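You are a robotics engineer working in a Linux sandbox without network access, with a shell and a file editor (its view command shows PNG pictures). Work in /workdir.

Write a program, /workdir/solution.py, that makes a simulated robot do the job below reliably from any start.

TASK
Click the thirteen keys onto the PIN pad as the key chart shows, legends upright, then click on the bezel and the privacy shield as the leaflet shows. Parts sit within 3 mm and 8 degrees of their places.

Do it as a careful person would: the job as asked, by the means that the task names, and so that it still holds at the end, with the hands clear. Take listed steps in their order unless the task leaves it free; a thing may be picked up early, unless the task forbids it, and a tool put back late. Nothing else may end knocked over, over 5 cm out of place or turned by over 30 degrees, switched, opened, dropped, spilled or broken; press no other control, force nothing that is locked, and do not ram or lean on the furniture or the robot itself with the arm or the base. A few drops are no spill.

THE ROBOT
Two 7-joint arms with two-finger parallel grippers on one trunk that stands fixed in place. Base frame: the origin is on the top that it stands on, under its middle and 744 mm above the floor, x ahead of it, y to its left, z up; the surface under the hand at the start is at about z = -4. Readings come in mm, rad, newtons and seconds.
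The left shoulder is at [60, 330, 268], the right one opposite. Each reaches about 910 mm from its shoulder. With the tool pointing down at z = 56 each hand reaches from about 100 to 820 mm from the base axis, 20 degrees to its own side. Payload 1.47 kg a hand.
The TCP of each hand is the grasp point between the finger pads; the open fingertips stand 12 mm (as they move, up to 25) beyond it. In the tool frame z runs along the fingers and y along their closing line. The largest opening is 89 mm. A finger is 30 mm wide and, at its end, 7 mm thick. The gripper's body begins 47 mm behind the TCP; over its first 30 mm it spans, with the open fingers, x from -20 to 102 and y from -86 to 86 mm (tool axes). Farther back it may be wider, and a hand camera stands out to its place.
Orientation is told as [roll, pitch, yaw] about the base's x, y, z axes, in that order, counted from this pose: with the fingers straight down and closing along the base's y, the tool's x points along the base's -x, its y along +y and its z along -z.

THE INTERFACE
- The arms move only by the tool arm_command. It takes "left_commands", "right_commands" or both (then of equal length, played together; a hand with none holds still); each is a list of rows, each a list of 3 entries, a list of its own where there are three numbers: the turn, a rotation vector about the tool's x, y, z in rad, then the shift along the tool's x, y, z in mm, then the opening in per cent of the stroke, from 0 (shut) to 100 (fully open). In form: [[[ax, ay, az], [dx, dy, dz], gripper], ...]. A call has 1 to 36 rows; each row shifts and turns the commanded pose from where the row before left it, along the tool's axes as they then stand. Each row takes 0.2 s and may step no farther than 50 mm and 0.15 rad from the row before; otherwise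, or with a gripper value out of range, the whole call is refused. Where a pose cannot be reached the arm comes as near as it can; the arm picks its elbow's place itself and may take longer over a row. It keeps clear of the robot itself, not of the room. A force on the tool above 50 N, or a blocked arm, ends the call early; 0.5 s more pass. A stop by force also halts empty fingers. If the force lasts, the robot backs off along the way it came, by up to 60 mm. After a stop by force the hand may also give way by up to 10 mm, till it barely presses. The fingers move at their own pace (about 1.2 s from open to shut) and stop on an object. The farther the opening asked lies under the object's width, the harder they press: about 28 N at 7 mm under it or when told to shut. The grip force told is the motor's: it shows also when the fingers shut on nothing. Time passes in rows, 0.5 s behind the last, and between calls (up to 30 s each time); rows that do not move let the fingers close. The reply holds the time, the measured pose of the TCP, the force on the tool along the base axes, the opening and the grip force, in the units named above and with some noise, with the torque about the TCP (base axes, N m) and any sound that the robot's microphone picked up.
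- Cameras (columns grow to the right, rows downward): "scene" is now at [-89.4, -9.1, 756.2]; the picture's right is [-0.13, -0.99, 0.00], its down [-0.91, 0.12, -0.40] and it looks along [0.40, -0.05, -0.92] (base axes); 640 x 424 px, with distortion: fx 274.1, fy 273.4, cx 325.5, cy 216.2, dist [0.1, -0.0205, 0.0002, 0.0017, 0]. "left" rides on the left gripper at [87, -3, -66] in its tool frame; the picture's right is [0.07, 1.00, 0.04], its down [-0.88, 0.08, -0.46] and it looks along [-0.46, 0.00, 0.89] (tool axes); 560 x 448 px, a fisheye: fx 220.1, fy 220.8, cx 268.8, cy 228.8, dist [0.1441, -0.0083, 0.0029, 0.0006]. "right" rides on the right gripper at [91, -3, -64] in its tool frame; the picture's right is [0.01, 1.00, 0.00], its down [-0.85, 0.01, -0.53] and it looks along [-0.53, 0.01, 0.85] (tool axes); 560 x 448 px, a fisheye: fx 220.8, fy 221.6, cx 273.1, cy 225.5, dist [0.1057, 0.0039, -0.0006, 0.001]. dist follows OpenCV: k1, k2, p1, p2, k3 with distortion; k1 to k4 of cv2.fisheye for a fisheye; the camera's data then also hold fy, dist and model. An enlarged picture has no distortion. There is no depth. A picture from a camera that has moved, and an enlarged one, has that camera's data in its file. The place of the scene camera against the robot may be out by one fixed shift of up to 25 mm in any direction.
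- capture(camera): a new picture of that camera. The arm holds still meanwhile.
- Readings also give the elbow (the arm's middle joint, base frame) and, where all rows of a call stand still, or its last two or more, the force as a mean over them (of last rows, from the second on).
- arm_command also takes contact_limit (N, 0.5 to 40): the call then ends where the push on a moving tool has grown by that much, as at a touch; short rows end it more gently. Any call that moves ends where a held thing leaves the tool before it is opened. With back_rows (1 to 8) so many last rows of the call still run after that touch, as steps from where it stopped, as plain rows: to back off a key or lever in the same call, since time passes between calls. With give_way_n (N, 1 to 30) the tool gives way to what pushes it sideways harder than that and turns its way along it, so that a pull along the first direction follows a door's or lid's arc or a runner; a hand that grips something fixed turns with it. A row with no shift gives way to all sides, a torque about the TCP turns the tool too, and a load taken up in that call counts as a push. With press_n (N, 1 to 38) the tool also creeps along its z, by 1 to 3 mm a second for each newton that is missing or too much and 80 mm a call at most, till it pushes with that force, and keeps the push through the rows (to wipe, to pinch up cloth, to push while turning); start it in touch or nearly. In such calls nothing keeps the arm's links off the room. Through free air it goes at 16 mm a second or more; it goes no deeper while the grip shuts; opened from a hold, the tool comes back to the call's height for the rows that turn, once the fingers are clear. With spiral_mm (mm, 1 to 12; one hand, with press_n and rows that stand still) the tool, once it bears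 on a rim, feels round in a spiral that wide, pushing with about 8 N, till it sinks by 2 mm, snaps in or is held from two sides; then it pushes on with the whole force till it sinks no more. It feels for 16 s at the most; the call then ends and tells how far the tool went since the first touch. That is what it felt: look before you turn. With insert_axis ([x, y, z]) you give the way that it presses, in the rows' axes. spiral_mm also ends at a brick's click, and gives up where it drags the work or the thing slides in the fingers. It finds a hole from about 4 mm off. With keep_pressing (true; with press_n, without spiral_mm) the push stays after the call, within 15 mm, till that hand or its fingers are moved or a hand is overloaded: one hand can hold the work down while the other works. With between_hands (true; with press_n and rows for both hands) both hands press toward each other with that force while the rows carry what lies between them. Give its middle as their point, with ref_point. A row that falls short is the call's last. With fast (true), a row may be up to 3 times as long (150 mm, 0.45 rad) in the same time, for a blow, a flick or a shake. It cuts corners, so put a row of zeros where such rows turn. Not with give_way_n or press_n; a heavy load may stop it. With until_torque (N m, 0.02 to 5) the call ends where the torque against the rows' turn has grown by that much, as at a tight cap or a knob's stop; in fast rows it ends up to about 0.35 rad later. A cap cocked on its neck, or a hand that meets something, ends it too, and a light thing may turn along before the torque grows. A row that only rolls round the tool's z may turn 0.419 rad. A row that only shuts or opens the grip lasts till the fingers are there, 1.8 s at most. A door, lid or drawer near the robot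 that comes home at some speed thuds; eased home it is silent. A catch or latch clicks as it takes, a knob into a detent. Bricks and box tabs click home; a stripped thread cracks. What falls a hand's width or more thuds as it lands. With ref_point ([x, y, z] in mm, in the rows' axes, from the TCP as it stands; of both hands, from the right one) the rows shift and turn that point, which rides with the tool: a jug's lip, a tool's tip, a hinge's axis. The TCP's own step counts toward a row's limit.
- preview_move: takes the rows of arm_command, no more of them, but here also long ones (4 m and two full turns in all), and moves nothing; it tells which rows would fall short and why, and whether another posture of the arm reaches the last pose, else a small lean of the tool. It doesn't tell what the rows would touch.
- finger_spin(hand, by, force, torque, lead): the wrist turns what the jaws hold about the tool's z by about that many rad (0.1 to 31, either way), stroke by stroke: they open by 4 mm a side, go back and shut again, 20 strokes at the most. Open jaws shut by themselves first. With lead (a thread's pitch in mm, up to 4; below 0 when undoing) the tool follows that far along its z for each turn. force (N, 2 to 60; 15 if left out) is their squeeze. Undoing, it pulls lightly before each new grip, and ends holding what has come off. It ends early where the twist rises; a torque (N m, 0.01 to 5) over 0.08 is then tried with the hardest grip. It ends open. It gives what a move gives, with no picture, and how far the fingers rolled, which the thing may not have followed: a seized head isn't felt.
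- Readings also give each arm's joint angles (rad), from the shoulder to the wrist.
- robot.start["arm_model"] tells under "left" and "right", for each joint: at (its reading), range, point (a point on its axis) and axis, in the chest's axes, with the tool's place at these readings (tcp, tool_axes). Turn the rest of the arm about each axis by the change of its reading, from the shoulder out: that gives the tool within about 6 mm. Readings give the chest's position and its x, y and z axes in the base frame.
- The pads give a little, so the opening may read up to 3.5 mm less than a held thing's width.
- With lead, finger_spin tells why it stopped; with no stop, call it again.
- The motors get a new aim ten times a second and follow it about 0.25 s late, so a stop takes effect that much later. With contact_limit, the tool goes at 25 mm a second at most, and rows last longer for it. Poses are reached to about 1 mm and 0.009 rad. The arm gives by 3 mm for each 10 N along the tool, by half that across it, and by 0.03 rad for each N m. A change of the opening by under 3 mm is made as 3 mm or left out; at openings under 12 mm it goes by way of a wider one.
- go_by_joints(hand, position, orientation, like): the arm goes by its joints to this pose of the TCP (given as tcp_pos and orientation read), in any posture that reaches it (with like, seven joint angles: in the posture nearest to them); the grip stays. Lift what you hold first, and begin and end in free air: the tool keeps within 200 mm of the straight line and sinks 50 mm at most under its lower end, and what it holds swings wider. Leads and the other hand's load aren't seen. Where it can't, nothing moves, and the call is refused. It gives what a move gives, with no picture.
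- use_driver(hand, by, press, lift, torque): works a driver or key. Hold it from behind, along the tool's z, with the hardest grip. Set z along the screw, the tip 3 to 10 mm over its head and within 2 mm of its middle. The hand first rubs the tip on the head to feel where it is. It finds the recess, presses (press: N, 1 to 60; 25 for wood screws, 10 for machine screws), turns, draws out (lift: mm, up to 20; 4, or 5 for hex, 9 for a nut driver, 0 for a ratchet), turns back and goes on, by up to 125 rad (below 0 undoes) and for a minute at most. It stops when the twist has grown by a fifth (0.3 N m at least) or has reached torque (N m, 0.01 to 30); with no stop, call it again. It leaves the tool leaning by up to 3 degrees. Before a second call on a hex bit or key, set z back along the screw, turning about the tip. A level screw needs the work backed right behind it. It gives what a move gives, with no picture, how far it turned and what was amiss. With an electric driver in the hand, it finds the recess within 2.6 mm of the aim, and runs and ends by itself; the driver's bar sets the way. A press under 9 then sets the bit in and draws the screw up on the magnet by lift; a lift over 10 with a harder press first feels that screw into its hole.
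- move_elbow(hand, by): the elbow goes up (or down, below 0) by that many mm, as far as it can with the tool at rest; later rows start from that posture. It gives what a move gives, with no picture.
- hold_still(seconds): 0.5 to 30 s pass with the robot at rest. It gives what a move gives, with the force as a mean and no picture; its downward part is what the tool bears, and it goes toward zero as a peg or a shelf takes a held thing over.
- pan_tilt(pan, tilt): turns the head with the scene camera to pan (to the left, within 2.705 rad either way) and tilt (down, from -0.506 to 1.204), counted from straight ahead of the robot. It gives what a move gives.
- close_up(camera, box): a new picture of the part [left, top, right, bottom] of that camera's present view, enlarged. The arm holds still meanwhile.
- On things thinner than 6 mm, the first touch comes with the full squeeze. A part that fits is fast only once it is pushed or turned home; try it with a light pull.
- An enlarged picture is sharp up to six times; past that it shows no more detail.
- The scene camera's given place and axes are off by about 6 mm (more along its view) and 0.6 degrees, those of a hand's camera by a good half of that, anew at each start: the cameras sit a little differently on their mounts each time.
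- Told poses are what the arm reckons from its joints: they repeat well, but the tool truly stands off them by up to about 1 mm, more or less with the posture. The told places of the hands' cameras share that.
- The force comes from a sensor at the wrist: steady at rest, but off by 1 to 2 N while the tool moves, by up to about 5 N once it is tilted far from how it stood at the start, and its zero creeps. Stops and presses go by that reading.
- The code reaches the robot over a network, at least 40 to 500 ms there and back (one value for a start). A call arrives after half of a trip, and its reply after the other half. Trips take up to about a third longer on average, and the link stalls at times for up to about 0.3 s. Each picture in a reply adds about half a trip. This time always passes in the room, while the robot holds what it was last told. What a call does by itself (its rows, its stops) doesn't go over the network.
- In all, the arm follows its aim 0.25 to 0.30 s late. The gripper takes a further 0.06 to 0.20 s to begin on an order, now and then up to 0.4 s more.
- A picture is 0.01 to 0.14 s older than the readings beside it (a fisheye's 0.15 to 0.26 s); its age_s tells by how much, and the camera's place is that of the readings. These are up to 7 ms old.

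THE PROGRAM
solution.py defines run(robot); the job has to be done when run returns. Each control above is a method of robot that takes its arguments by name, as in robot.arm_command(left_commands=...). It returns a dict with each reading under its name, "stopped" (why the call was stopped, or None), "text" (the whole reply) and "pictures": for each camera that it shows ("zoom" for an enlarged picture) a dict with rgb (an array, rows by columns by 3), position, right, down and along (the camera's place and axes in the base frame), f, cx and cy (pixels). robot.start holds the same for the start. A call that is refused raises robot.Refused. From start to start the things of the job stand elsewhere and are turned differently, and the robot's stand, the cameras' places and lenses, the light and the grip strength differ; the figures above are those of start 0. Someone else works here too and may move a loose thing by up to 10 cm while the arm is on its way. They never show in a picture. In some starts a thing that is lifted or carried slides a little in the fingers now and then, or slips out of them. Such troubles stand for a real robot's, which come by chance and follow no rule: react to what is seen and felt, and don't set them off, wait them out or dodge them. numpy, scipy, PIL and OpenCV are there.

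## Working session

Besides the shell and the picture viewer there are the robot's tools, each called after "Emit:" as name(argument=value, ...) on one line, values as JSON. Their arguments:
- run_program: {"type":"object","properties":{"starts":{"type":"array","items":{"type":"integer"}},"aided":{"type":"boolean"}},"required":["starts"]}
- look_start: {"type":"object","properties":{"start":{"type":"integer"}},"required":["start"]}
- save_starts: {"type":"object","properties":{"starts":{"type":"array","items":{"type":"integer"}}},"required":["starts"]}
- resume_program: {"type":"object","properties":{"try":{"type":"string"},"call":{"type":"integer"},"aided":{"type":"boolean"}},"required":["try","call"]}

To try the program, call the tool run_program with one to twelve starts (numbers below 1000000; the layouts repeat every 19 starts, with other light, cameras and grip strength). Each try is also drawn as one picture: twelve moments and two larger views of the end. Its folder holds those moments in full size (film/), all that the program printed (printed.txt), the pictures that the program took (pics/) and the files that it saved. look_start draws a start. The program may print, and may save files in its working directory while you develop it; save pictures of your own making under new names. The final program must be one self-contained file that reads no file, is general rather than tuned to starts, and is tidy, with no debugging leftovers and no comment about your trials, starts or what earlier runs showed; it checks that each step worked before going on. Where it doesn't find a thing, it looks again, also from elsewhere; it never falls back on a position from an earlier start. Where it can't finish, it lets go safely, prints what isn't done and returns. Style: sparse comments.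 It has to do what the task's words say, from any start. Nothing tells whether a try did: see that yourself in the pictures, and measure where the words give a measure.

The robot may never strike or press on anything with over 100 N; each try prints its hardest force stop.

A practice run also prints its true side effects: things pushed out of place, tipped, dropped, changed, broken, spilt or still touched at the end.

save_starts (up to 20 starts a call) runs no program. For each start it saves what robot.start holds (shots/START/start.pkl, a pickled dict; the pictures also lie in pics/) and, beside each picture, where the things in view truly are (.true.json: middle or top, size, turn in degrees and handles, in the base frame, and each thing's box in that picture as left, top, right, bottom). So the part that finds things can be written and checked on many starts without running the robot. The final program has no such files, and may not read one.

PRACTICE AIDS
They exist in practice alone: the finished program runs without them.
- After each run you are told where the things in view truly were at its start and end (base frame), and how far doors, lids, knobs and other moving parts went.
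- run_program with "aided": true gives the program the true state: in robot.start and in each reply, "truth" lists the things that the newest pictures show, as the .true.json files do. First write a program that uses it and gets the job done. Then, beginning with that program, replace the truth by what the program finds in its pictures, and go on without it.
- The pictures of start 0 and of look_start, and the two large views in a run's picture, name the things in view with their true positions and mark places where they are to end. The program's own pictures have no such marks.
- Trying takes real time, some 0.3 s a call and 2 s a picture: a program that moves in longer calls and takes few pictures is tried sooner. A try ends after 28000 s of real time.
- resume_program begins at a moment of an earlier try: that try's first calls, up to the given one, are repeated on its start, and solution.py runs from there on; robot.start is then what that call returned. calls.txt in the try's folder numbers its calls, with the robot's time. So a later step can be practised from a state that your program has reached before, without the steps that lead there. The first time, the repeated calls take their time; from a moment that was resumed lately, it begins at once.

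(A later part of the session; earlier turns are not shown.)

```bash
cd /workdir && cat src/c_room.py src/d_arm.py src/e_hand.py
```

```text
# ---------------------------------------------------------------- the room

def tint(rgb):
    level = np.log(rgb + 12.)
    return level - level.mean(-1, keepdims=True)


def mat_tint(views):
    """The tint of the bench's mat, which fills most of the space before the robot."""
    grid = plane_grid(Pose((260, 0, 0)), 150, 350, 8)
    tints = np.vstack([tint(image[shown]) for image, shown in (view.flat(grid) for view in views)])
    strength = np.linalg.norm(tints, axis=1)
    return np.median(tints[strength > np.median(strength)], 0)


def is_mat(image, colour):
    tints = tint(image)
    return (tints @ colour > .5 * colour @ colour) & (unit(tints) @ unit(colour) > .85)


def oddness(view, colour, grid):
    """How unlike the mat around it each grid point looks, 0 to 1; 2 where the view tells nothing."""
    image, shown = view.flat(grid)
    mat = (is_mat(image, colour) & shown)[..., None] * np.ones(3)
    sigma = 18 / np.linalg.norm(grid[0, 1] - grid[0, 0])
    ground = (blur(image * mat, sigma) + 1e-4) / (blur(mat, sigma) + 1e-6)
    difference = (image - ground) / np.linalg.norm(ground, axis=-1, keepdims=True)
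    difference -= .3 * (difference * unit(ground)).sum(-1, keepdims=True) * unit(ground)
    steep = unit(view.eye - grid)[..., 2] > .55
    return np.where(shown & steep, np.clip(np.linalg.norm(difference, axis=-1) / .3 - .3, 0, 1), 2)


def leaning_board(width):
    return Solid([(x, s * width / 2, z) for s in (-1, 1) for x, z in ((0, 0), (132, 268), (145, 268), (193, 0))])


# The fixture's plate, the housing, the display and the clamps.
PAD_BULK = [Solid(box(*extent)) for extent in ((-67, 67, -71, 109, -30, -22), (-42, 42, -54, 92, -30, 0),
                                               (-42, 42, 53, 92, 0, 10), (-59, 59, -39, -17, -30, -6),
                                               (-59, 59, 53, 76, -30, -6))]
FIXTURE_MIDDLE = (0, 19, 0)


class Room:
    """The fixed surroundings, read from where the pictures show the bench's mat."""
    STEP = 2.5

    def __init__(self, sights, table):
        self.table = table
        self.grid = plane_grid(Pose((360, 0, table)), 480, 900, self.STEP)
        self.votes = sum(self.large(is_mat(image, colour) & shown, 60)
                         for view, colour in sights for image, shown in [view.flat(self.grid)])
        self.solids, self.walls, self.plate_spots = [], [], []
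        self.clutter_distance = self.open = None

    def cells(self, points):
        columns, rows = np.round((points[:, :2] - self.grid[0, 0, :2]) / self.STEP).astype(int).T
        return rows.clip(0, self.grid.shape[0] - 1), columns.clip(0, self.grid.shape[1] - 1)

    def depth(self, mask):
        return self.STEP * cv2.distanceTransform(mask.astype(np.uint8), cv2.DIST_L2, 5)

    def large(self, mask, size):
        """The mask without the patches that are smaller than a square of this size."""
        labels, _ = ndimage.label(mask)
        return mask & (np.bincount(labels.ravel())[labels] > (size / self.STEP) ** 2)

    def covered(self, solid, pose, margin):
        points = pose.inverse()(self.grid.reshape(-1, 3) + UP)
        return solid.distance(points).reshape(self.votes.shape) < margin

    def pad_sites(self):
        """Places where something as wide as the pad's fixture hides the mat, the most central first."""
        depth = blur(self.depth(cv2.medianBlur((self.votes < 2).astype(np.uint8), 15)), 4)
        sites = [self.grid[cell] for cell in peaks(depth, 35, 31)]
        return sorted(sites, key=lambda site: np.linalg.norm(site - self.grid.mean((0, 1))))

    def find_board(self, width, taken):
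        mat = np.where(taken, 0, np.minimum(self.votes, 2) - 1).astype(np.float32)
        fits = []
        for yaw in np.radians(np.arange(-44, 45)):
            x, y, _ = np.moveaxis(plane_grid(Pose.flat((0, 0, 0), -yaw), 280, 280, self.STEP), -1, 0)
            inside = width / 2 - abs(y)
            zones = [(1, (x < 0) & (x > -12) & (inside > 0)), (-1, (x >= 0) & (x < 12) & (inside > 0)),
                     (.5, (x > 0) & (x < 30) & (inside <= 0) & (inside > -10)),
                     (-.5, (x > 0) & (x < 30) & (inside > 0) & (inside < 10)), (-2, (x > 0) & (x < 180) & (inside > 0))]
            score = cv2.filter2D(mat, -1, sum(weight * zone / zone.sum() for weight, zone in zones) / 5)
            _, best, _, (u, v) = cv2.minMaxLoc(score)
            fits.append((best, Pose.flat(self.grid[v, u], yaw)))
        return max(fits, key=lambda fit: fit[0])

    def mat_edge(self, direction):
        """The line where the mat ends in about this direction, as outward normal and distance."""
        labels, _ = ndimage.label(self.depth(self.votes > 0) > 6)
        points = self.grid[labels == np.bincount(labels[labels > 0]).argmax()]
        lines = []
        for yaw in np.radians(np.arange(-6, 6.1, .5)):
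            normal = turn(UP * yaw) @ direction
            reach = points @ normal
            end = np.quantile(reach, .998)
            lines.append(((reach > end - 15).sum(), normal, end + 6))
        return max(lines, key=lambda line: line[0])[1:]

    def furnish(self, pad):
        """Models the pad, the two leaning boards and the walls; any other large thing counts as tall."""
        self.solids = [(solid, pad) for solid in PAD_BULK]
        known = self.covered(PAD_BULK[0], pad, 15)
        for width in (420, 210):
            score, pose = self.find_board(width, known & (self.votes < 2))
            #D print('board', width, round(score, 2), pose.p.round(), np.degrees(pose.yaw).round())
            if score > .7:
                self.solids.append((leaning_board(width + 8), pose @ Pose((-4, 0, 0))))
                known |= self.covered(*self.solids[-1], 10)
        right, ahead = pad.R.T[:2]
        self.walls = [self.mat_edge(direction) for direction in (-right, ahead, right)]
        hidden = self.depth(self.depth((self.votes == 0) & ~known) < 15) < 15
        self.clutter_distance = self.depth(~self.large(hidden & (self.grid[..., 0] > 150), 120))
        self.mark_out(pad.p, ahead)

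    def mark_out(self, middle, ahead):
        """Notes where parts may lie: on the open mat round the pad, or on the rim of an arm's foot plate."""
        normal, end = self.mat_edge(-ahead)
        offsets = self.grid - middle
        area = (np.linalg.norm(offsets, axis=-1) < 520) & (offsets @ ahead < 270) & (self.grid @ normal < end - 20)
        area &= self.distance(self.grid.reshape(-1, 3) + UP).reshape(area.shape) > 3
        x, y = self.grid[..., 0], abs(self.grid[..., 1])
        plates = (x < 146) & (abs(y - 330) < 72)
        self.open = area & ~plates & (np.hypot(x.clip(0), y) > 62) & (x > -55)
        rims = area & plates & (x > 0) & (np.hypot(x - 60, y - 330) > 70)
        self.plate_spots = sorted(self.grid[::5, ::5][rims[::5, ::5]], key=lambda spot: np.linalg.norm(spot - middle))

    def distance(self, points):
        clutter = np.hypot(self.clutter_distance[self.cells(points)], (points[:, 2] - self.table - 270).clip(0))
        return np.min([clutter] + [end - points @ normal for normal, end in self.walls]
                      + [solid.distance(pose.inverse()(points)) for solid, pose in self.solids], 0)

    def hides(self, point, eye):
        return self.distance(np.linspace(point, eye, 80)).min() < 2.5

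    def spots(self, sights):
        """Places where something may lie on the mat, the likeliest first."""
        ranked = np.sort([oddness(view, colour, self.grid + 5 * UP) for view, colour in sights], 0)
        least, second = ranked[0], ranked[:2][-1]
        odd = np.where((least > 1) | ~self.open, 0, np.where(second > 1, least, .7 * least + .3 * second))
        #D self.odd = odd
        return [self.grid[cell] for cell in peaks(blur(odd, 4 / self.STEP) - blur(odd, 12 / self.STEP), .07, 9)]


# ---------------------------------------------------------------- arms

FULL_OPENING = 88.8
NOTHING = np.zeros((0, 4))
SAFE_HEIGHT = 340.


def fingertip(gap):
    """How far the fingertips stand beyond the TCP at this opening."""
    return np.interp(gap, [0, 11, 25, 40, 53, 65, 77, 89], [24.4, 25.2, 25.1, 24.2, 22.5, 20.1, 16.7, 12.3])


def beads(a, b, radius, count):
    """Spheres (x, y, z, radius) along a line."""
    return np.c_[np.linspace(a, b, count), np.full(count, radius)]


def carried(pose, spheres):
    return np.c_[pose(spheres[:, :3]), spheres[:, 3]]


def separation(a, b):
    return (np.linalg.norm(a[:, None, :3] - b[None, :, :3], axis=2) - a[:, 3:] - b[:, 3]).min()


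def hand_spheres(gap, leeway=0):
    """The hand's bulk in the tool's frame, the fingers made thinner by leeway."""
    spheres = [beads((0, 0, -87), (0, 0, -240), 43, 6), beads((88, -9, -68), (88, 9, -68), 22, 2),
               beads((70, 0, -95), (45, 0, -125), 16, 3)]
    tip = fingertip(gap)
    for s in (-1, 1):
        for back, radius, count in ((3.5, 3.5, 7), (10, 3.5, 5), (17, 4, 5), (28, 8, 3), (42, 10, 2)):
            y = s * (gap / 2 + radius)
            spheres.append(beads((radius - 15, y, tip - back), (15 - radius, y, tip - back), radius - leeway, count))
        spheres.append(beads((0, s * (gap / 2 + 14), tip - 62), (0, s * (gap / 2 + 24), -70), 19, 3))
    return np.vstack(spheres)


MAST = np.vstack([beads((0, 0, 10), (0, 0, 50), 48, 2), beads((-90, 0, 95), (50, 0, 95), 24, 7),
                  beads((-13, 0, 110), (-125, 0, 740), 22, 20)])


class Arm:
    """One arm's kinematics and bulk."""

    def __init__(self, start, side):
        model, chest = start['arm_model'][side], np.array(start['chest position'])
        self.side, self.sign = side, 1 if side == 'right' else -1
        self.rest, self.limits = np.array(model['at']), np.array(model['range'])
        self.points, self.axes = np.array(model['point']) + chest, unit(np.array(model['axis']))
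        self.tool = Pose(model['tcp'] + chest, np.array(model['tool_axes']).T)
        self.base = self.points[0] * [1, 1, 0]

    def chain(self, joints):
        frame, points, axes = Pose(), [], []
        for point, axis, angle in zip(self.points, self.axes, joints - self.rest):
            points.append(frame(point))
            axes.append(frame.R @ axis)
            R = turn(axis * angle)
            frame = frame @ Pose(point - R @ point, R)
        return np.array(points), np.array(axes), frame @ self.tool

    def step(self, joints, pose, slack=1.):
        """The joints at a nearby pose by the least motion, as the controller goes; None close to a limit."""
        for _ in range(6):
            points, axes, tool = self.chain(joints)
            error = np.r_[pose.p - tool.p, turn_vector(pose.R @ tool.R.T)]
            if np.linalg.norm(error[:3]) < 1 and np.linalg.norm(error[3:]) < .005:
                room = np.minimum(joints - self.limits[:, 0], self.limits[:, 1] - joints)
                safe = (room > slack * np.array([.4, .3, .4, .1, .8, .3, .5])).all()
                return joints if safe and joints[3] > .4 + .35 * slack and joints[5] > .15 * slack else None
            jacobian = np.vstack([np.cross(axes, tool.p - points).T, axes.T])
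            change = jacobian.T @ np.linalg.solve(jacobian @ jacobian.T + 1e-6 * np.eye(6), error)
            if abs(change).max() > .5:
                break
            joints = joints + change
        return None

    def links(self, joints):
        """Spheres round the column, the upper arm and the forearm; the column's five come first."""
        points, axes, _ = self.chain(joints)
        shoulder, elbow, wrist = points[1], points[3], points[5]
        inward, outward = self.sign * 85 * axes[1], -self.sign * 85 * axes[3]
        upper, fore = shoulder + 135 * axes[2], wrist - 200 * axes[4]
        return np.vstack([beads(self.base + 20 * UP, self.base + 190 * UP, 50, 5),
                          beads(shoulder, upper, 50, 3), beads(shoulder + inward, upper + inward, 52, 3),
                          beads(upper, elbow - outward / 2, 52, 4), beads(elbow + outward, fore + .8 * outward, 52, 3),
                          beads(fore, wrist, 48, 4), beads(wrist - 35 * axes[5], wrist + 35 * axes[5], 45, 2)])

    def bearing(self, point):
        return np.arctan2(*(point - self.base)[1::-1])

    def facing_out(self, point, twist=0.):
        """The tool upright at the point, its camera away from the column: the middle of the wrist's range."""
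        return Pose(point, turn(UP * (self.bearing(point) + np.pi + twist)) @ TOOL_DOWN)

    def twist(self, pose):
        return wrap(pose.yaw - self.bearing(pose.p) - np.pi)

    def posture(self, pose, slack=1.):
        """The joints at this pose with the elbow on top, or None."""
        joints = np.array([self.sign * self.bearing(pose.p), -.2, 0, 2.3, 0, 1, -self.sign * self.twist(pose)])
        for between in self.sweep(self.chain(joints)[2], pose, 45):
            joints = self.step(joints, between, slack)
            if joints is None:
                break
        return joints

    def sweep(self, a, b, stride=35.):
        """Poses from a to b along an arc round the column, the wrist keeping within its range."""
        def polar(pose):
            lean = turn_vector(turn(-UP * pose.yaw) @ pose.R @ TOOL_DOWN)
            return np.r_[np.hypot(*(pose.p - self.base)[:2]), self.bearing(pose.p), pose.p[2], self.twist(pose), lean]

        start, end = polar(a), polar(b)
        change = end - start
        length = np.linalg.norm(change[:3] * [1, max(start[0], end[0]), 1])
        angle = abs(change[1] + change[3]) + np.linalg.norm(change[4:])
        return [Pose(self.base + [r * np.cos(bearing), r * np.sin(bearing), z],
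                     turn(UP * (bearing + np.pi + twist)) @ turn(lean) @ TOOL_DOWN)
                for r, bearing, z, twist, *lean in np.linspace(start, end, int(max(length / stride, angle / .14)) + 2)[1:]]


class Hand(Arm):
    """Moves one arm clear of everything known and takes its camera's pictures."""

    def __init__(self, job, side):
        super().__init__(job.state, side)
        self.job, self.other = job, None
        self.aim, self.opening = self.pose, FULL_OPENING
        self.hold = None
        self.lens = job.state['pictures'][side]
        self.mount = np.zeros(6)
        told = View(self.lens, self.mount)
        self.camera = self.pose.inverse() @ Pose(told.eye, told.axes)
        self.mat = self.table = None
        self.parks = []
        self.pad_by_yaw = {}

    def read(self, name):
        return np.array(self.job.state[f'{self.side}_{name}'], float)

    @property
    def pose(self):
        return Pose(self.read('tcp_pos'), Rotation.from_euler('xyz', self.read('orientation')).as_matrix() @ TOOL_DOWN)

    @property
    def joints(self):
        return self.read('joint angles')

    @property
    def gap(self):
        return float(self.read('finger_gap'))

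    @property
    def parked(self):
        return any(self.is_at(pose) for pose, _ in self.parks)

    def is_at(self, pose):
        return np.linalg.norm(self.pose.p - pose.p) < 8

    def load(self):
        if not self.hold:
            return NOTHING
        corners = self.hold.pose(self.hold.part.shape.corners)
        return np.c_[corners, np.ones(len(corners))]

    def bulk(self, joints):
        return np.vstack([self.links(joints), carried(self.chain(joints)[2], hand_spheres(FULL_OPENING))])

    def clearance(self, joints, spheres, other, ignore=None):
        """The least distance to the room, the loose parts and the robot; spheres ride with the tool."""
        tool = self.chain(joints)[2]
        hand, links = carried(tool, spheres), self.links(joints)
        moving = np.vstack([hand, links[5:]])
        bulky = moving[moving[:, 3] > 15]
        return min((self.job.room.distance(moving[:, :3]) - moving[:, 3]).min(), self.job.distance_to_parts(hand, ignore),
                   (bulky[:, 2] - bulky[:, 3]).min() - self.job.room.table,
                   separation(moving, np.vstack([MAST, other])) - 8, separation(hand, links[:11]) - 21)

    def room_at(self, poses, opening, other=NOTHING, ignore=None, slack=1.):
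        postures = [self.posture(pose, slack) for pose in poses]
        if any(joints is None for joints in postures):
            return -np.inf
        spheres = hand_spheres(opening, ignore.leeway if ignore else 0)
        return min(self.clearance(joints, spheres, other, ignore) for joints in postures)

    def detours(self, here, target):
        yield [target]
        lowest = max(here.p[2], target.p[2])
        for z in [lowest] + [z for z in (190, 270, 370) if z > lowest + 30]:
            a, b = here.at_height(z), target.at_height(z)
            yield [a, b, target]
            for x, y in ((300, 0), (300, -self.sign * 150), (220, 0)):
                middle = np.array([x, y, z])
                yield [a, self.facing_out(middle, self.twist(a)), self.facing_out(middle, self.twist(b)), b, target]

    def routes(self, here, posture, target):
        """Ways to the target that keep clear, the roomy ones first."""
        spheres = np.vstack([hand_spheres(self.opening), self.load()])
        other = self.other.bulk(self.other.joints)
        at_start = self.clearance(posture, spheres, other)
        tight = []
        for corners in self.detours(here, target):
            poses = [pose for a, b in zip([here] + corners, corners) for pose in self.sweep(a, b)]
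            joints, rooms = posture, []
            for pose in poses:
                joints = self.step(joints, pose, slack=.6)
                rooms.append(-np.inf if joints is None else self.clearance(joints, spheres, other))
                if rooms[-1] < min(0, at_start) - 3:
                    break
            else:
                if min(rooms) > min(20, at_start, rooms[-1]) - 3:
                    yield poses
                else:
                    tight.append((min(rooms), poses))
        yield from (poses for _, poses in sorted(tight, key=lambda route: -route[0]))

    def fan(self, bearings, reaches, heights, twists=(0,)):
        """Upright poses round the column, the bearings counting toward the other arm."""
        return [self.facing_out(self.base + [reach * np.cos(a), self.sign * reach * np.sin(a), z], twist)
                for a, reach, z, twist in itertools.product(bearings, reaches, heights, twists)]

    def halts(self, target):
        """Roomy poses from which there is a way to the target, the least roundabout first."""
        poses = self.fan(np.arange(-.2, 1.3, .25), (290, 400), (150, 260, 420), (self.twist(self.pose), self.twist(target)))
        poses.sort(key=lambda pose: np.linalg.norm(pose.p - self.pose.p) ** 2 + np.linalg.norm(pose.p - target.p) ** 2)
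        other = self.other.bulk(self.other.joints)
        return (pose for pose in poses
                if self.room_at([pose], FULL_OPENING, other) > 20 and any(self.routes(pose, self.posture(pose), target)))

    def rows(self, poses):
        steps = [a.inverse() @ b for a, b in zip([self.aim] + poses, poses)]
        return [[turn_vector(s.R).tolist(), s.p.tolist(), min(100., 100 * self.opening / FULL_OPENING)] for s in steps]

    def permits(self, poses):
        """Whether the robot itself finds these poses in reach."""
        thinned = poses[::-(len(poses) // 36 + 1)][::-1]
        reply = self.job.call('preview_move', **{f'{self.side}_commands': self.rows(thinned)})
        #D if 'fall short' in reply['text']: print('  preview:', reply['text'].split('(')[1][:50])
        return 'fall short' not in reply['text']

    def command(self, rows, **options):
        """Tells whether the rows ran to their end."""
        stopped = self.job.call('arm_command', **{f'{self.side}_commands': rows}, **options)['stopped']
        if self.hold and not self.hold.grip.fits(self.gap):
            part, self.hold, self.aim = self.hold.part, None, self.pose
            part.lose(self.pose.p)
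            raise Setback(f'the {part} slipped out of the fingers')
        return not stopped

    def play(self, poses, **options):
        """Goes through the poses; tells whether it got to the end."""
        rows, travel = self.rows(poses), np.linalg.norm(poses[-1].p - self.aim.p)
        done = all(self.command(rows[first:first + 36], **options) for first in range(0, len(rows), 36))
        # Rows count from the commanded pose, round which the measured one scatters.
        self.aim = poses[-1].toward(self.pose, min(1, .3 + travel / 150)) if done else self.pose
        return done

    def try_go(self, target, then=()):
        """Travels to the target if there is a way there, and on through the poses in then."""
        for creep in (.35, .03):
            if self.unwind(creep) or creep > .1:
                for poses in itertools.islice(self.routes(self.pose, self.joints, target), 3):
                    if self.permits(poses + list(then)):
                        if not (self.play(poses) and self.is_at(target)):
                            raise Setback(f'the {self.side} arm was stopped on its way')
                        return True
        return False

    def go(self, target):
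        """Travels to the target, if need be with halts on the way at which the elbow is set right."""
        halts = self.halts(target)
        for _ in range(4):
            if self.try_go(target):
                return
            if not any(map(self.try_go, halts)):
                break
        raise Setback(f'the {self.side} arm finds no way to {target.p.round()}')

    def shift(self, target, stride=20., **options):
        return self.play(self.sweep(self.aim, target, stride), **options)

    def feel(self, target, stride=4., force=5):
        """Moves until it touches something; tells whether it got to the target instead."""
        return self.shift(target, stride, contact_limit=force)

    def back_off(self, target):
        if not any(self.shift(target, 10) for _ in range(3)):
            raise Setback(f'the {self.side} hand is caught')

    def bear_down(self, force, touch, zero):
        """Pushes from the pose of first touch, steering against the outward drift of the loaded arm."""
        felt = self.read('force') - zero
        outward = unit(touch.p * LEVEL - self.base)
        step = .7 * (.1 * felt + touch.p - self.pose.p) * LEVEL - .15 * (force - felt[2]) * outward
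        self.command(self.rows([self.aim.shifted(step * share) for share in (.5, 1, 1, 1, 1)]), press_n=force)
        self.aim = self.pose

    def grip(self, opening):
        self.opening = opening
        self.command(self.rows([self.aim]))
        return self.gap

    def release(self):
        hold, self.hold = self.hold, None
        hold.part.lose(self.pose(hold.pose.p))
        self.grip(hold.grip.opening)

    def take_posture(self, pose):
        angles = Rotation.from_matrix(pose.R @ TOOL_DOWN).as_euler('xyz')
        self.job.call('go_by_joints', hand=self.side, position=pose.p.tolist(), orientation=angles.tolist(),
                      like=self.posture(pose, 0).tolist())
        self.aim = self.pose

    def straighten(self):
        """Rises over all that stands on the bench and takes the posture with the elbow on top."""
        if self.pose.p[2] < SAFE_HEIGHT - 5:
            self.shift(self.pose.at_height(SAFE_HEIGHT))
        self.take_posture(self.facing_out(self.pose.p))

    def unwind(self, creep):
        """Brings the elbow back on top if it has crept that far aside and the hand is in free air."""
        joints = self.posture(self.pose, .6)
        if joints is None or abs(joints - self.joints).max() < creep:
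            return False
        spheres, other = np.vstack([hand_spheres(self.gap), self.load()]), self.other.bulk(self.other.joints)
        if all(self.clearance(between, spheres, other) > 15 for between in np.linspace(self.joints, joints, 7)[1:]):
            with contextlib.suppress(Setback):
                self.take_posture(self.pose)
                return True
        return False

    def choose_parks(self):
        """Poses to wait in, with the arm's bulk there: one to its own side, one turned toward the middle."""
        self.parks = []
        for bearings, height in ((np.arange(-.2, 1, .1), 500), ([1., .8], 600)):
            pose = max(self.fan(bearings, (340, 420), [height]), key=lambda pose: min(self.room_at([pose], FULL_OPENING), 25))
            if self.room_at([pose], FULL_OPENING) > 5 or not self.parks:
                self.parks.append((pose, self.bulk(self.posture(pose))))

    def park(self):
        if not self.is_at(self.parks[0][0]):
            self.go(self.parks[0][0])

    def take_over(self, other_park=0):
        """Gets the other arm out of this one's way."""
        pose = self.other.parks[other_park][0]
        if not (self.other.is_at(pose) or self.other.try_go(pose)):
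            self.park()
            self.other.go(pose)

    def pad_for(self, yaw):
        """The pad as this hand's camera places it when the tool is turned like that."""
        return self.pad_by_yaw[min(self.pad_by_yaw, key=lambda known: abs(wrap(known - yaw)))]

    def shoot(self, control, **options):
        # A picture is older than its readings, so the arm has to be at rest for a moment first.
        time.sleep(.5)
        return self.job.call(control, camera=self.side, **options)['pictures']

    def capture(self):
        return self.shoot('capture')[self.side]

    def zoom(self, centre, radius):
        camera = self.pose @ self.camera
        view = View({**self.lens, 'position': camera.p, **dict(zip(('right', 'down', 'along'), camera.R.T))}, self.mount)
        pixels = view.project(centre + circle(radius))
        size = np.array(view.rgb.shape[1::-1])
        half = int(np.clip(np.ptp(pixels, axis=0).max() / 2, 45, size.min() / 2 - 2))
        middle = np.clip((pixels.min(0) + pixels.max(0)) / 2, half, size - half).astype(int)
        return View(self.shoot('close_up', box=np.r_[middle - half, middle + half].tolist())['zoom'], self.mount)
```

```bash
cd /workdir && cat src/g_job.py
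```

```text
# ---------------------------------------------------------------- the bench

class Bench:
    """What is known of the bench and the parts on it, and the ways of finding out."""

    def __init__(self, robot):
        self.robot, self.state = robot, dict(robot.start)
        self.hands = right, left = Hand(self, 'right'), Hand(self, 'left')
        right.other, left.other = left, right
        self.keys, self.covers = all_parts()
        self.parts = self.keys + self.covers
        self.room = self.pad = self.reference = None
        self.sounds = []

    def call(self, control, **arguments):
        try:
            reply = getattr(self.robot, control)(**arguments)
        except self.robot.Refused as refusal:
            raise Setback(f'the robot refused a move ({refusal})') from None
        self.state.update(reply)
        self.sounds += re.findall('snap|click|pop', str(reply.get('heard')))
        #D if reply.get('heard') not in (None, 'snap'): print('  HEARD', reply['heard'])
        #D if reply.get('stopped') and 'as was asked' not in reply['stopped']: print('  STOPPED', reply['stopped'][:90], self.state['t'])
        return reply

    def loose_parts(self):
        return [part for part in self.parts if part.pose and not part.fitted]

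    def placed(self, ignore=None):
        return [(PAD, self.pad)] + [(part.shape, part.pose) for part in self.parts if part.pose and part is not ignore]

    def distance_to_parts(self, spheres, ignore=None):
        distances = [np.inf]
        for shape, pose in self.placed(ignore):
            near = spheres[np.linalg.norm(spheres[:, :3] - pose.p, axis=1) - spheres[:, 3] < shape.radius + 40]
            if len(near):
                distances.append((shape.distance(pose.inverse()(near[:, :3])) - near[:, 3]).min())
        return min(distances)

    def is_vacant(self, place, part):
        """Whether the part would lie apart from the others there, also from where a missing one was last."""
        sphere = np.array([[*place, part.shape.radius + 22]])
        return self.distance_to_parts(sphere, part) > 0 and all(
            separation(sphere, np.array([[*other.lost_at, other.shape.radius]])) > 0
            for other in self.parts if other is not part and not other.pose and other.lost_at is not None)

    # ------------------------------------------------------------ the pad and the room

    def survey(self):
        pictures = {hand: [hand.lens] for hand in self.hands}

        def sights():
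            return [(View(picture, hand.mount), hand.mat) for hand in self.hands for picture in pictures[hand]]

        for back in (0, 70, 70):
            for hand in self.hands:
                hand.straighten()
                pictures[hand] += self.look_round(hand, hand.pose.p - (back, 0, 0))
                hand.mat = mat_tint([View(picture, hand.mount) for picture in pictures[hand]])
            self.room = Room(sights(), 0.)
            self.pad = self.find_pad([view for view, _ in sights()])
            if self.pad:
                break
        else:
            raise DeadEnd('the PIN pad is not to be seen')
        for hand in self.hands:
            self.map_room(sights())
            try:
                self.calibrate(hand)
            except Setback:
                self.calibrate(hand)
        self.map_room(sights())
        self.reference = self.view_fixture()
        spots = sorted(self.room.spots(sights()), key=lambda spot: self.pad.distance(Pose(spot)) > 380)
        # What is missed here is searched for when its turn comes.
        with contextlib.suppress(Setback):
            self.take_stock(spots + self.room.plate_spots, self.parts)

    @staticmethod
    def look_round(hand, point):
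        pictures = []
        for twist in (1.7, -1.7, 0):
            hand.shift(hand.facing_out(point, twist))
            pictures.append(hand.capture())
        return pictures

    def find_pad(self, views):
        for site in self.room.pad_sites():
            fits = [search_shape(view, PAD, site + PAD_HEIGHT * UP, 55, np.radians(range(0, 360, 5)))[0] for view in views]
            score, pose = max(fits, key=lambda fit: fit[0])
            #D print('pad site', site.round(), round(score, 2))
            if score > .58:
                return pose
        return None

    def map_room(self, sights):
        self.room = Room(sights, self.pad.p[2] - PAD_HEIGHT)
        self.room.furnish(self.pad)
        for hand in self.hands:
            hand.choose_parks()

    def calibrate(self, hand):
        """Finds the camera's true mount and the pad's pose from pictures all round it, and its height by a touch."""
        hand.take_over()
        outward = hand.facing_out(self.pad.p).yaw
        quarters = sorted(self.pad.yaw + np.arange(4) * np.pi / 2, key=lambda yaw: wrap(yaw - outward))
        shots = []
        for yaw, back, height in [(outward, 30, 210), (outward - 1, 75, 110)] + [(yaw, 0, 85) for yaw in quarters]:
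            target = Pose(self.pad.p + height * UP, turn(UP * yaw) @ TOOL_DOWN) @ Pose((-back, 0, 0))
            if hand.room_at([target], hand.opening) > 10 and hand.try_go(target):
                view = hand.zoom(self.pad.p, 68)
                share, pose = locate_shape(view, PAD, self.pad.p, 25, height_doubt=8, tilt_doubt=.02)
                share, pose = max((share, pose), locate_shape(view, PAD, pose.p, 6, tilt_doubt=.02), key=lambda fit: fit[0])
                #D print('  pad view', round(share, 2), pose.p.round(1), np.degrees(pose.yaw).round(1))
                if share > .7:
                    shots.append((view, pose, None if back else yaw))
        if len(shots) < 3:
            raise Setback(f'the {hand.side} camera gets too few views of the pad')
        corners = np.array(box(-30, 30, -40, 40, 0, 0)[::2], float)
        seen = np.array([view.project(pose(corners)) for view, pose, _ in shots])

        def residuals(x):
            expected = [View(view.picture, x[:6]).project(Pose.flat(x[6:9], x[9])(corners)) for view, _, _ in shots]
            return np.r_[(expected - seen).ravel(), x[:3] / 5, x[3:6] / .015]

        x = least_squares(residuals, np.r_[np.zeros(6), shots[-1][1].p, shots[-1][1].yaw], x_scale='jac').x
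        pad = Pose.flat(x[6:9], x[9])
        error = self.touch_pad(hand, pad) - pad.p[2]
        hand.mount = x[:6] + np.r_[hand.camera.R.T @ (0, 0, -error), 0, 0, 0]
        self.pad = pad.shifted(error * UP)
        hand.table = self.pad.p[2] - PAD_HEIGHT
        hand.pad_by_yaw = {yaw: fit_shape(View(view.picture, hand.mount), PAD, self.pad, 1.5, .1, .003)[1]
                           for view, _, yaw in shots if yaw is not None}
        #D print(hand.side, 'mount', hand.mount.round(3), 'rms', residuals(x).std().round(2), 'touch', round(error, 1), 'pad', self.pad.p.round(1), [(p.p - self.pad.p).round(1).tolist() for p in hand.pad_by_yaw.values()])

    def touch_pad(self, hand, pad):
        """The height of the circuit board, felt in the blank place beside the zero."""
        poses = [pad @ Pose((24, -17, fingertip(0)), turn(UP * yaw) @ TOOL_DOWN) for yaw in (0, np.pi)]
        pose = max(poses, key=lambda pose: hand.room_at([backed(pose, 25)], 0) - abs(hand.twist(pose)))
        hand.opening = 0
        hand.go(backed(pose, 60))
        if hand.feel(backed(pose, 14)) and hand.feel(backed(pose, -14), 1.2, 3):
            raise Setback('the pad is not where it was seen')
        hand.shift(backed(hand.pose, 3))
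        hand.feel(backed(hand.pose, -8), .4, 3)
        height = hand.pose.p[2] - fingertip(0)
        hand.shift(backed(pose, 60))
        return height

    # ------------------------------------------------------------ parts on the mat

    def explained(self, spot):
        return any(part.shape.distance(part.pose.inverse()([spot + 5 * UP]))[0] < (5 if part.is_key else 12)
                   for part in self.loose_parts())

    def look_down(self, site, height):
        """Brings a camera over the site; gives its hand, or None."""
        options = []
        for hand in self.hands:
            for z, inward, twist in itertools.product((height, height + 110), (0, 40, 110, -90, -160), (0, 1.5, -1.5)):
                pose = hand.facing_out(site - inward * unit(site * LEVEL - hand.base), twist).at_height(z)
                off_centre = np.linalg.norm((pose((40, 0, 0)) - site)[:2])
                options.append((off_centre + z / 2 + 60 * hand.parked + hand.sign * site[1] / 8, hand, pose))
        for _, hand, pose in sorted(options, key=lambda option: option[0]):
            if hand.room_at([pose], FULL_OPENING, hand.other.parks[0][1]) > 15:
                hand.take_over()
                hand.opening = FULL_OPENING
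                if hand.try_go(pose):
                    return hand
        return None

    def note_key(self, view, spot):
        score, name, pose = read_key(view, Pose(spot), 9)
        key = self.keys[list(CHART).index(name)]
        if score > .74 and not key.fitted and fit_shape(view, KEY, pose, .5, .15)[0] > .35:
            #D print(f'{name}:{score:.2f}', end=' ')
            key.stance, key.pose = key.standing, pose
            return True
        return False

    def examine(self, hand, view):
        """Notes the parts that stand in view; gives the spots that none of them explains."""
        strange = [spot for spot in self.room.spots([(view, hand.mat)])[:24] if not self.note_key(view, spot)]
        for spot in self.room.plate_spots:
            if view.shows(view.project(spot)) and not all(key.pose for key in self.keys):
                self.note_key(view, spot)
        for part in self.covers:
            strange = [spot for spot in strange if not self.explained(spot)]
            if len(strange) > 1 and not part.fitted:
                score, pose = search_shape(view, part.shape, np.mean(strange, 0), 90, np.radians(range(0, 360, 5)))[0]
                if score > (.5 if part.pose else .38):
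                    share, pose = locate_shape(hand.zoom(pose.p + 10 * UP, 95), part.shape, pose.p, 45, height_doubt=.5)
                    #D print(f'{part}:{score:.2f}/{share:.2f}', end=' ')
                    if share > .66:
                        part.stance, part.pose = part.standing, pose
        #D print(' <- examine', hand.side, hand.pose.p.round(), len(strange))
        return [spot for spot in strange if not self.explained(spot) and not self.room.hides(spot + 5 * UP, view.eye)]

    def resting_places(self, part, site):
        """Where near the site the middle of a part may be that has fallen there."""
        reach, step, heights = (13, .5, np.arange(4, 56)) if part.is_key else (45, 1.5, np.arange(6, 72, 2))
        places = np.vstack([plane_grid(Pose(site).at_height(self.room.table + z), reach, reach, step).reshape(-1, 3)
                            for z in heights])
        to_stems, *to_parts = [shape.distance(pose.inverse()(places)) for shape, pose in self.placed()]
        gap = np.min([places[:, 2] - self.room.table, self.room.distance(places)] + to_parts, 0)
        return places[(gap > 3.5) & (np.minimum(gap, to_stems) < 11)] if part.is_key else places

    def inspect(self, part, site):
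        """Looks at the site from all round for the part, however it may lie."""
        hand = None if part.pose else self.look_down(site, 220)
        if not hand:
            return
        views, places = [], self.resting_places(part, site)
        for twist in (0, -2.2, -1.1, 1.1, 2.2):
            poses = [hand.facing_out(site + z * UP, twist) @ Pose((out, 0, 0)) for z, out in ((160, 45), (160, 0), (290, 40))]
            if any(hand.room_at([pose], FULL_OPENING) > 15 and hand.try_go(pose) for pose in poses) or not views:
                views.append(hand.zoom(site, 3 * part.shape.radius if part.is_key else 115))
        #D print('  inspect', site.round(1), self.state['t'])
        if len(views) > 1 and len(places):
            part.find_astray(views, places)

    def take_stock(self, spots, wanted):
        """Looks closely at one spot after another until the wanted parts are found."""
        visited = []
        for spot in spots:
            if all(part.pose for part in wanted):
                return
            if self.explained(spot) or any(np.linalg.norm(spot - site) < 60 for site in visited):
                continue
            near = [other for other in spots[:20] if np.linalg.norm(other - spot) < 115 and not self.explained(other)]
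            site = (np.min(near + [spot], 0) + np.max(near + [spot], 0)) / 2
            visited.append(site)
            hand = self.look_down(site, 220)
            strange = self.examine(hand, hand.zoom(site + 5 * UP, 95)) if hand else []
            if len(wanted) == 1 and strange:
                for place in strange[:2] if wanted[0].is_key else [np.mean(strange, 0)]:
                    self.inspect(wanted[0], place + 5 * UP)

    def search_spot(self, key, site):
        spot = Pose(site).at_height(self.room.table).p
        hand = self.look_down(spot, 220)
        if hand:
            self.note_key(hand.zoom(spot + 5 * UP, 60), spot)

    def search_mat(self, part, site):
        hand = self.look_down(site, 300)
        spots = self.room.spots([(View(hand.capture(), hand.mount), hand.mat)]) if hand else []
        self.take_stock([spot for spot in spots if np.linalg.norm((spot - site)[:2]) < 260][:30], [part])

    # ------------------------------------------------------------ parts on the fixture

    def seat(self, hand, part, yaw):
        pose = hand.pad_for(yaw) @ part.seat
        return Pose.flat(pose.p, pose.yaw)

    def view_fixture(self):
        hand = self.look_down(self.pad(FIXTURE_MIDDLE), 220)
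        if not hand:
            raise Setback('no camera gets over the pad')
        return hand, hand.aim, hand.zoom(self.pad(FIXTURE_MIDDLE), 120)

    def sits(self, hand, key):
        """Whether the hand's camera shows the key in its seat, with its legend upright."""
        seat = self.seat(hand, key, hand.pose.yaw)
        pose = key.measure(hand.zoom(seat(key.crown), 27), seat, 5)
        #D print('  sits', pose and ((pose.p - seat.p).round(1).tolist(), round(np.degrees(pose.angle(seat)))))
        return in_place(pose, seat)

    def seen_in_seat(self, part):
        if part.is_key:
            return self.sits(self.view_fixture()[0], part)
        seat = self.pad @ part.seat
        self.inspect(part, seat.p)
        if not in_place(part.pose, seat):
            return False
        part.lose(seat.p)
        return True

    def search_fixture(self, part):
        """Looks for what has fallen onto the fixture since the last part was fitted."""
        hand, pose, before = self.reference
        hand.take_over()
        hand.opening = FULL_OPENING
        hand.go(pose)
        view = hand.zoom(self.pad(FIXTURE_MIDDLE), 120)
        grid = plane_grid(self.pad @ Pose(FIXTURE_MIDDLE), 80, 103, .7)
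        places = [place for place in changed_places(before, view, grid, part.shape.radius)
                  if not (part.is_key and any(key.fitted and key.pose.distance(Pose(place)) < 4 for key in self.keys))]
        #D print('  patch', [p.round().tolist() for p in places])
        for place in places[:3]:
            self.inspect(part, place)

    def search_cover(self, key, cover):
        """Looks for a key on or in a loose cover, which is much darker."""
        hand = self.look_down(cover.pose.p, 220)
        if hand:
            grid = plane_grid(cover.pose.shifted(10 * UP), 56, 62, 1)
            image, shown = hand.zoom(cover.pose.p, 95).flat(grid)
            brightness = blur(image.max(-1) * (shown & ~is_mat(image, hand.mat)), 4)
            for cell in peaks(brightness - blur(brightness, 10), 8, 21)[:2]:
                self.inspect(key, grid[cell])

    def searches(self, part):
        """The ways of looking for a part, the most promising first."""
        fixture = [(self.search_fixture,)]
        if part.lost_at is None:
            yield from fixture
        else:
            if part.is_key and part.lost_at[2] < self.room.table + 4:
                yield self.search_spot, part.lost_at
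            near = [(self.search_mat, part.lost_at)]
            yield from fixture + near if self.pad.distance(Pose(part.lost_at)) < 90 else near + fixture
        yield from ((self.search_cover, cover) for cover in self.covers if part.is_key and cover.pose)
        yield from ((self.search_mat, np.array([300, y, self.room.table])) for y in (0, -280, 280))

    def search(self, part):
        for look, *where in self.searches(part):
            look(part, *where)
            if part.pose:
                return
        self.take_stock([*self.room.plate_spots, *self.room.grid[::48, ::48][self.room.open[::48, ::48]]], [part])
        if not part.pose:
            raise DeadEnd(f'the {part} is nowhere to be seen')
```

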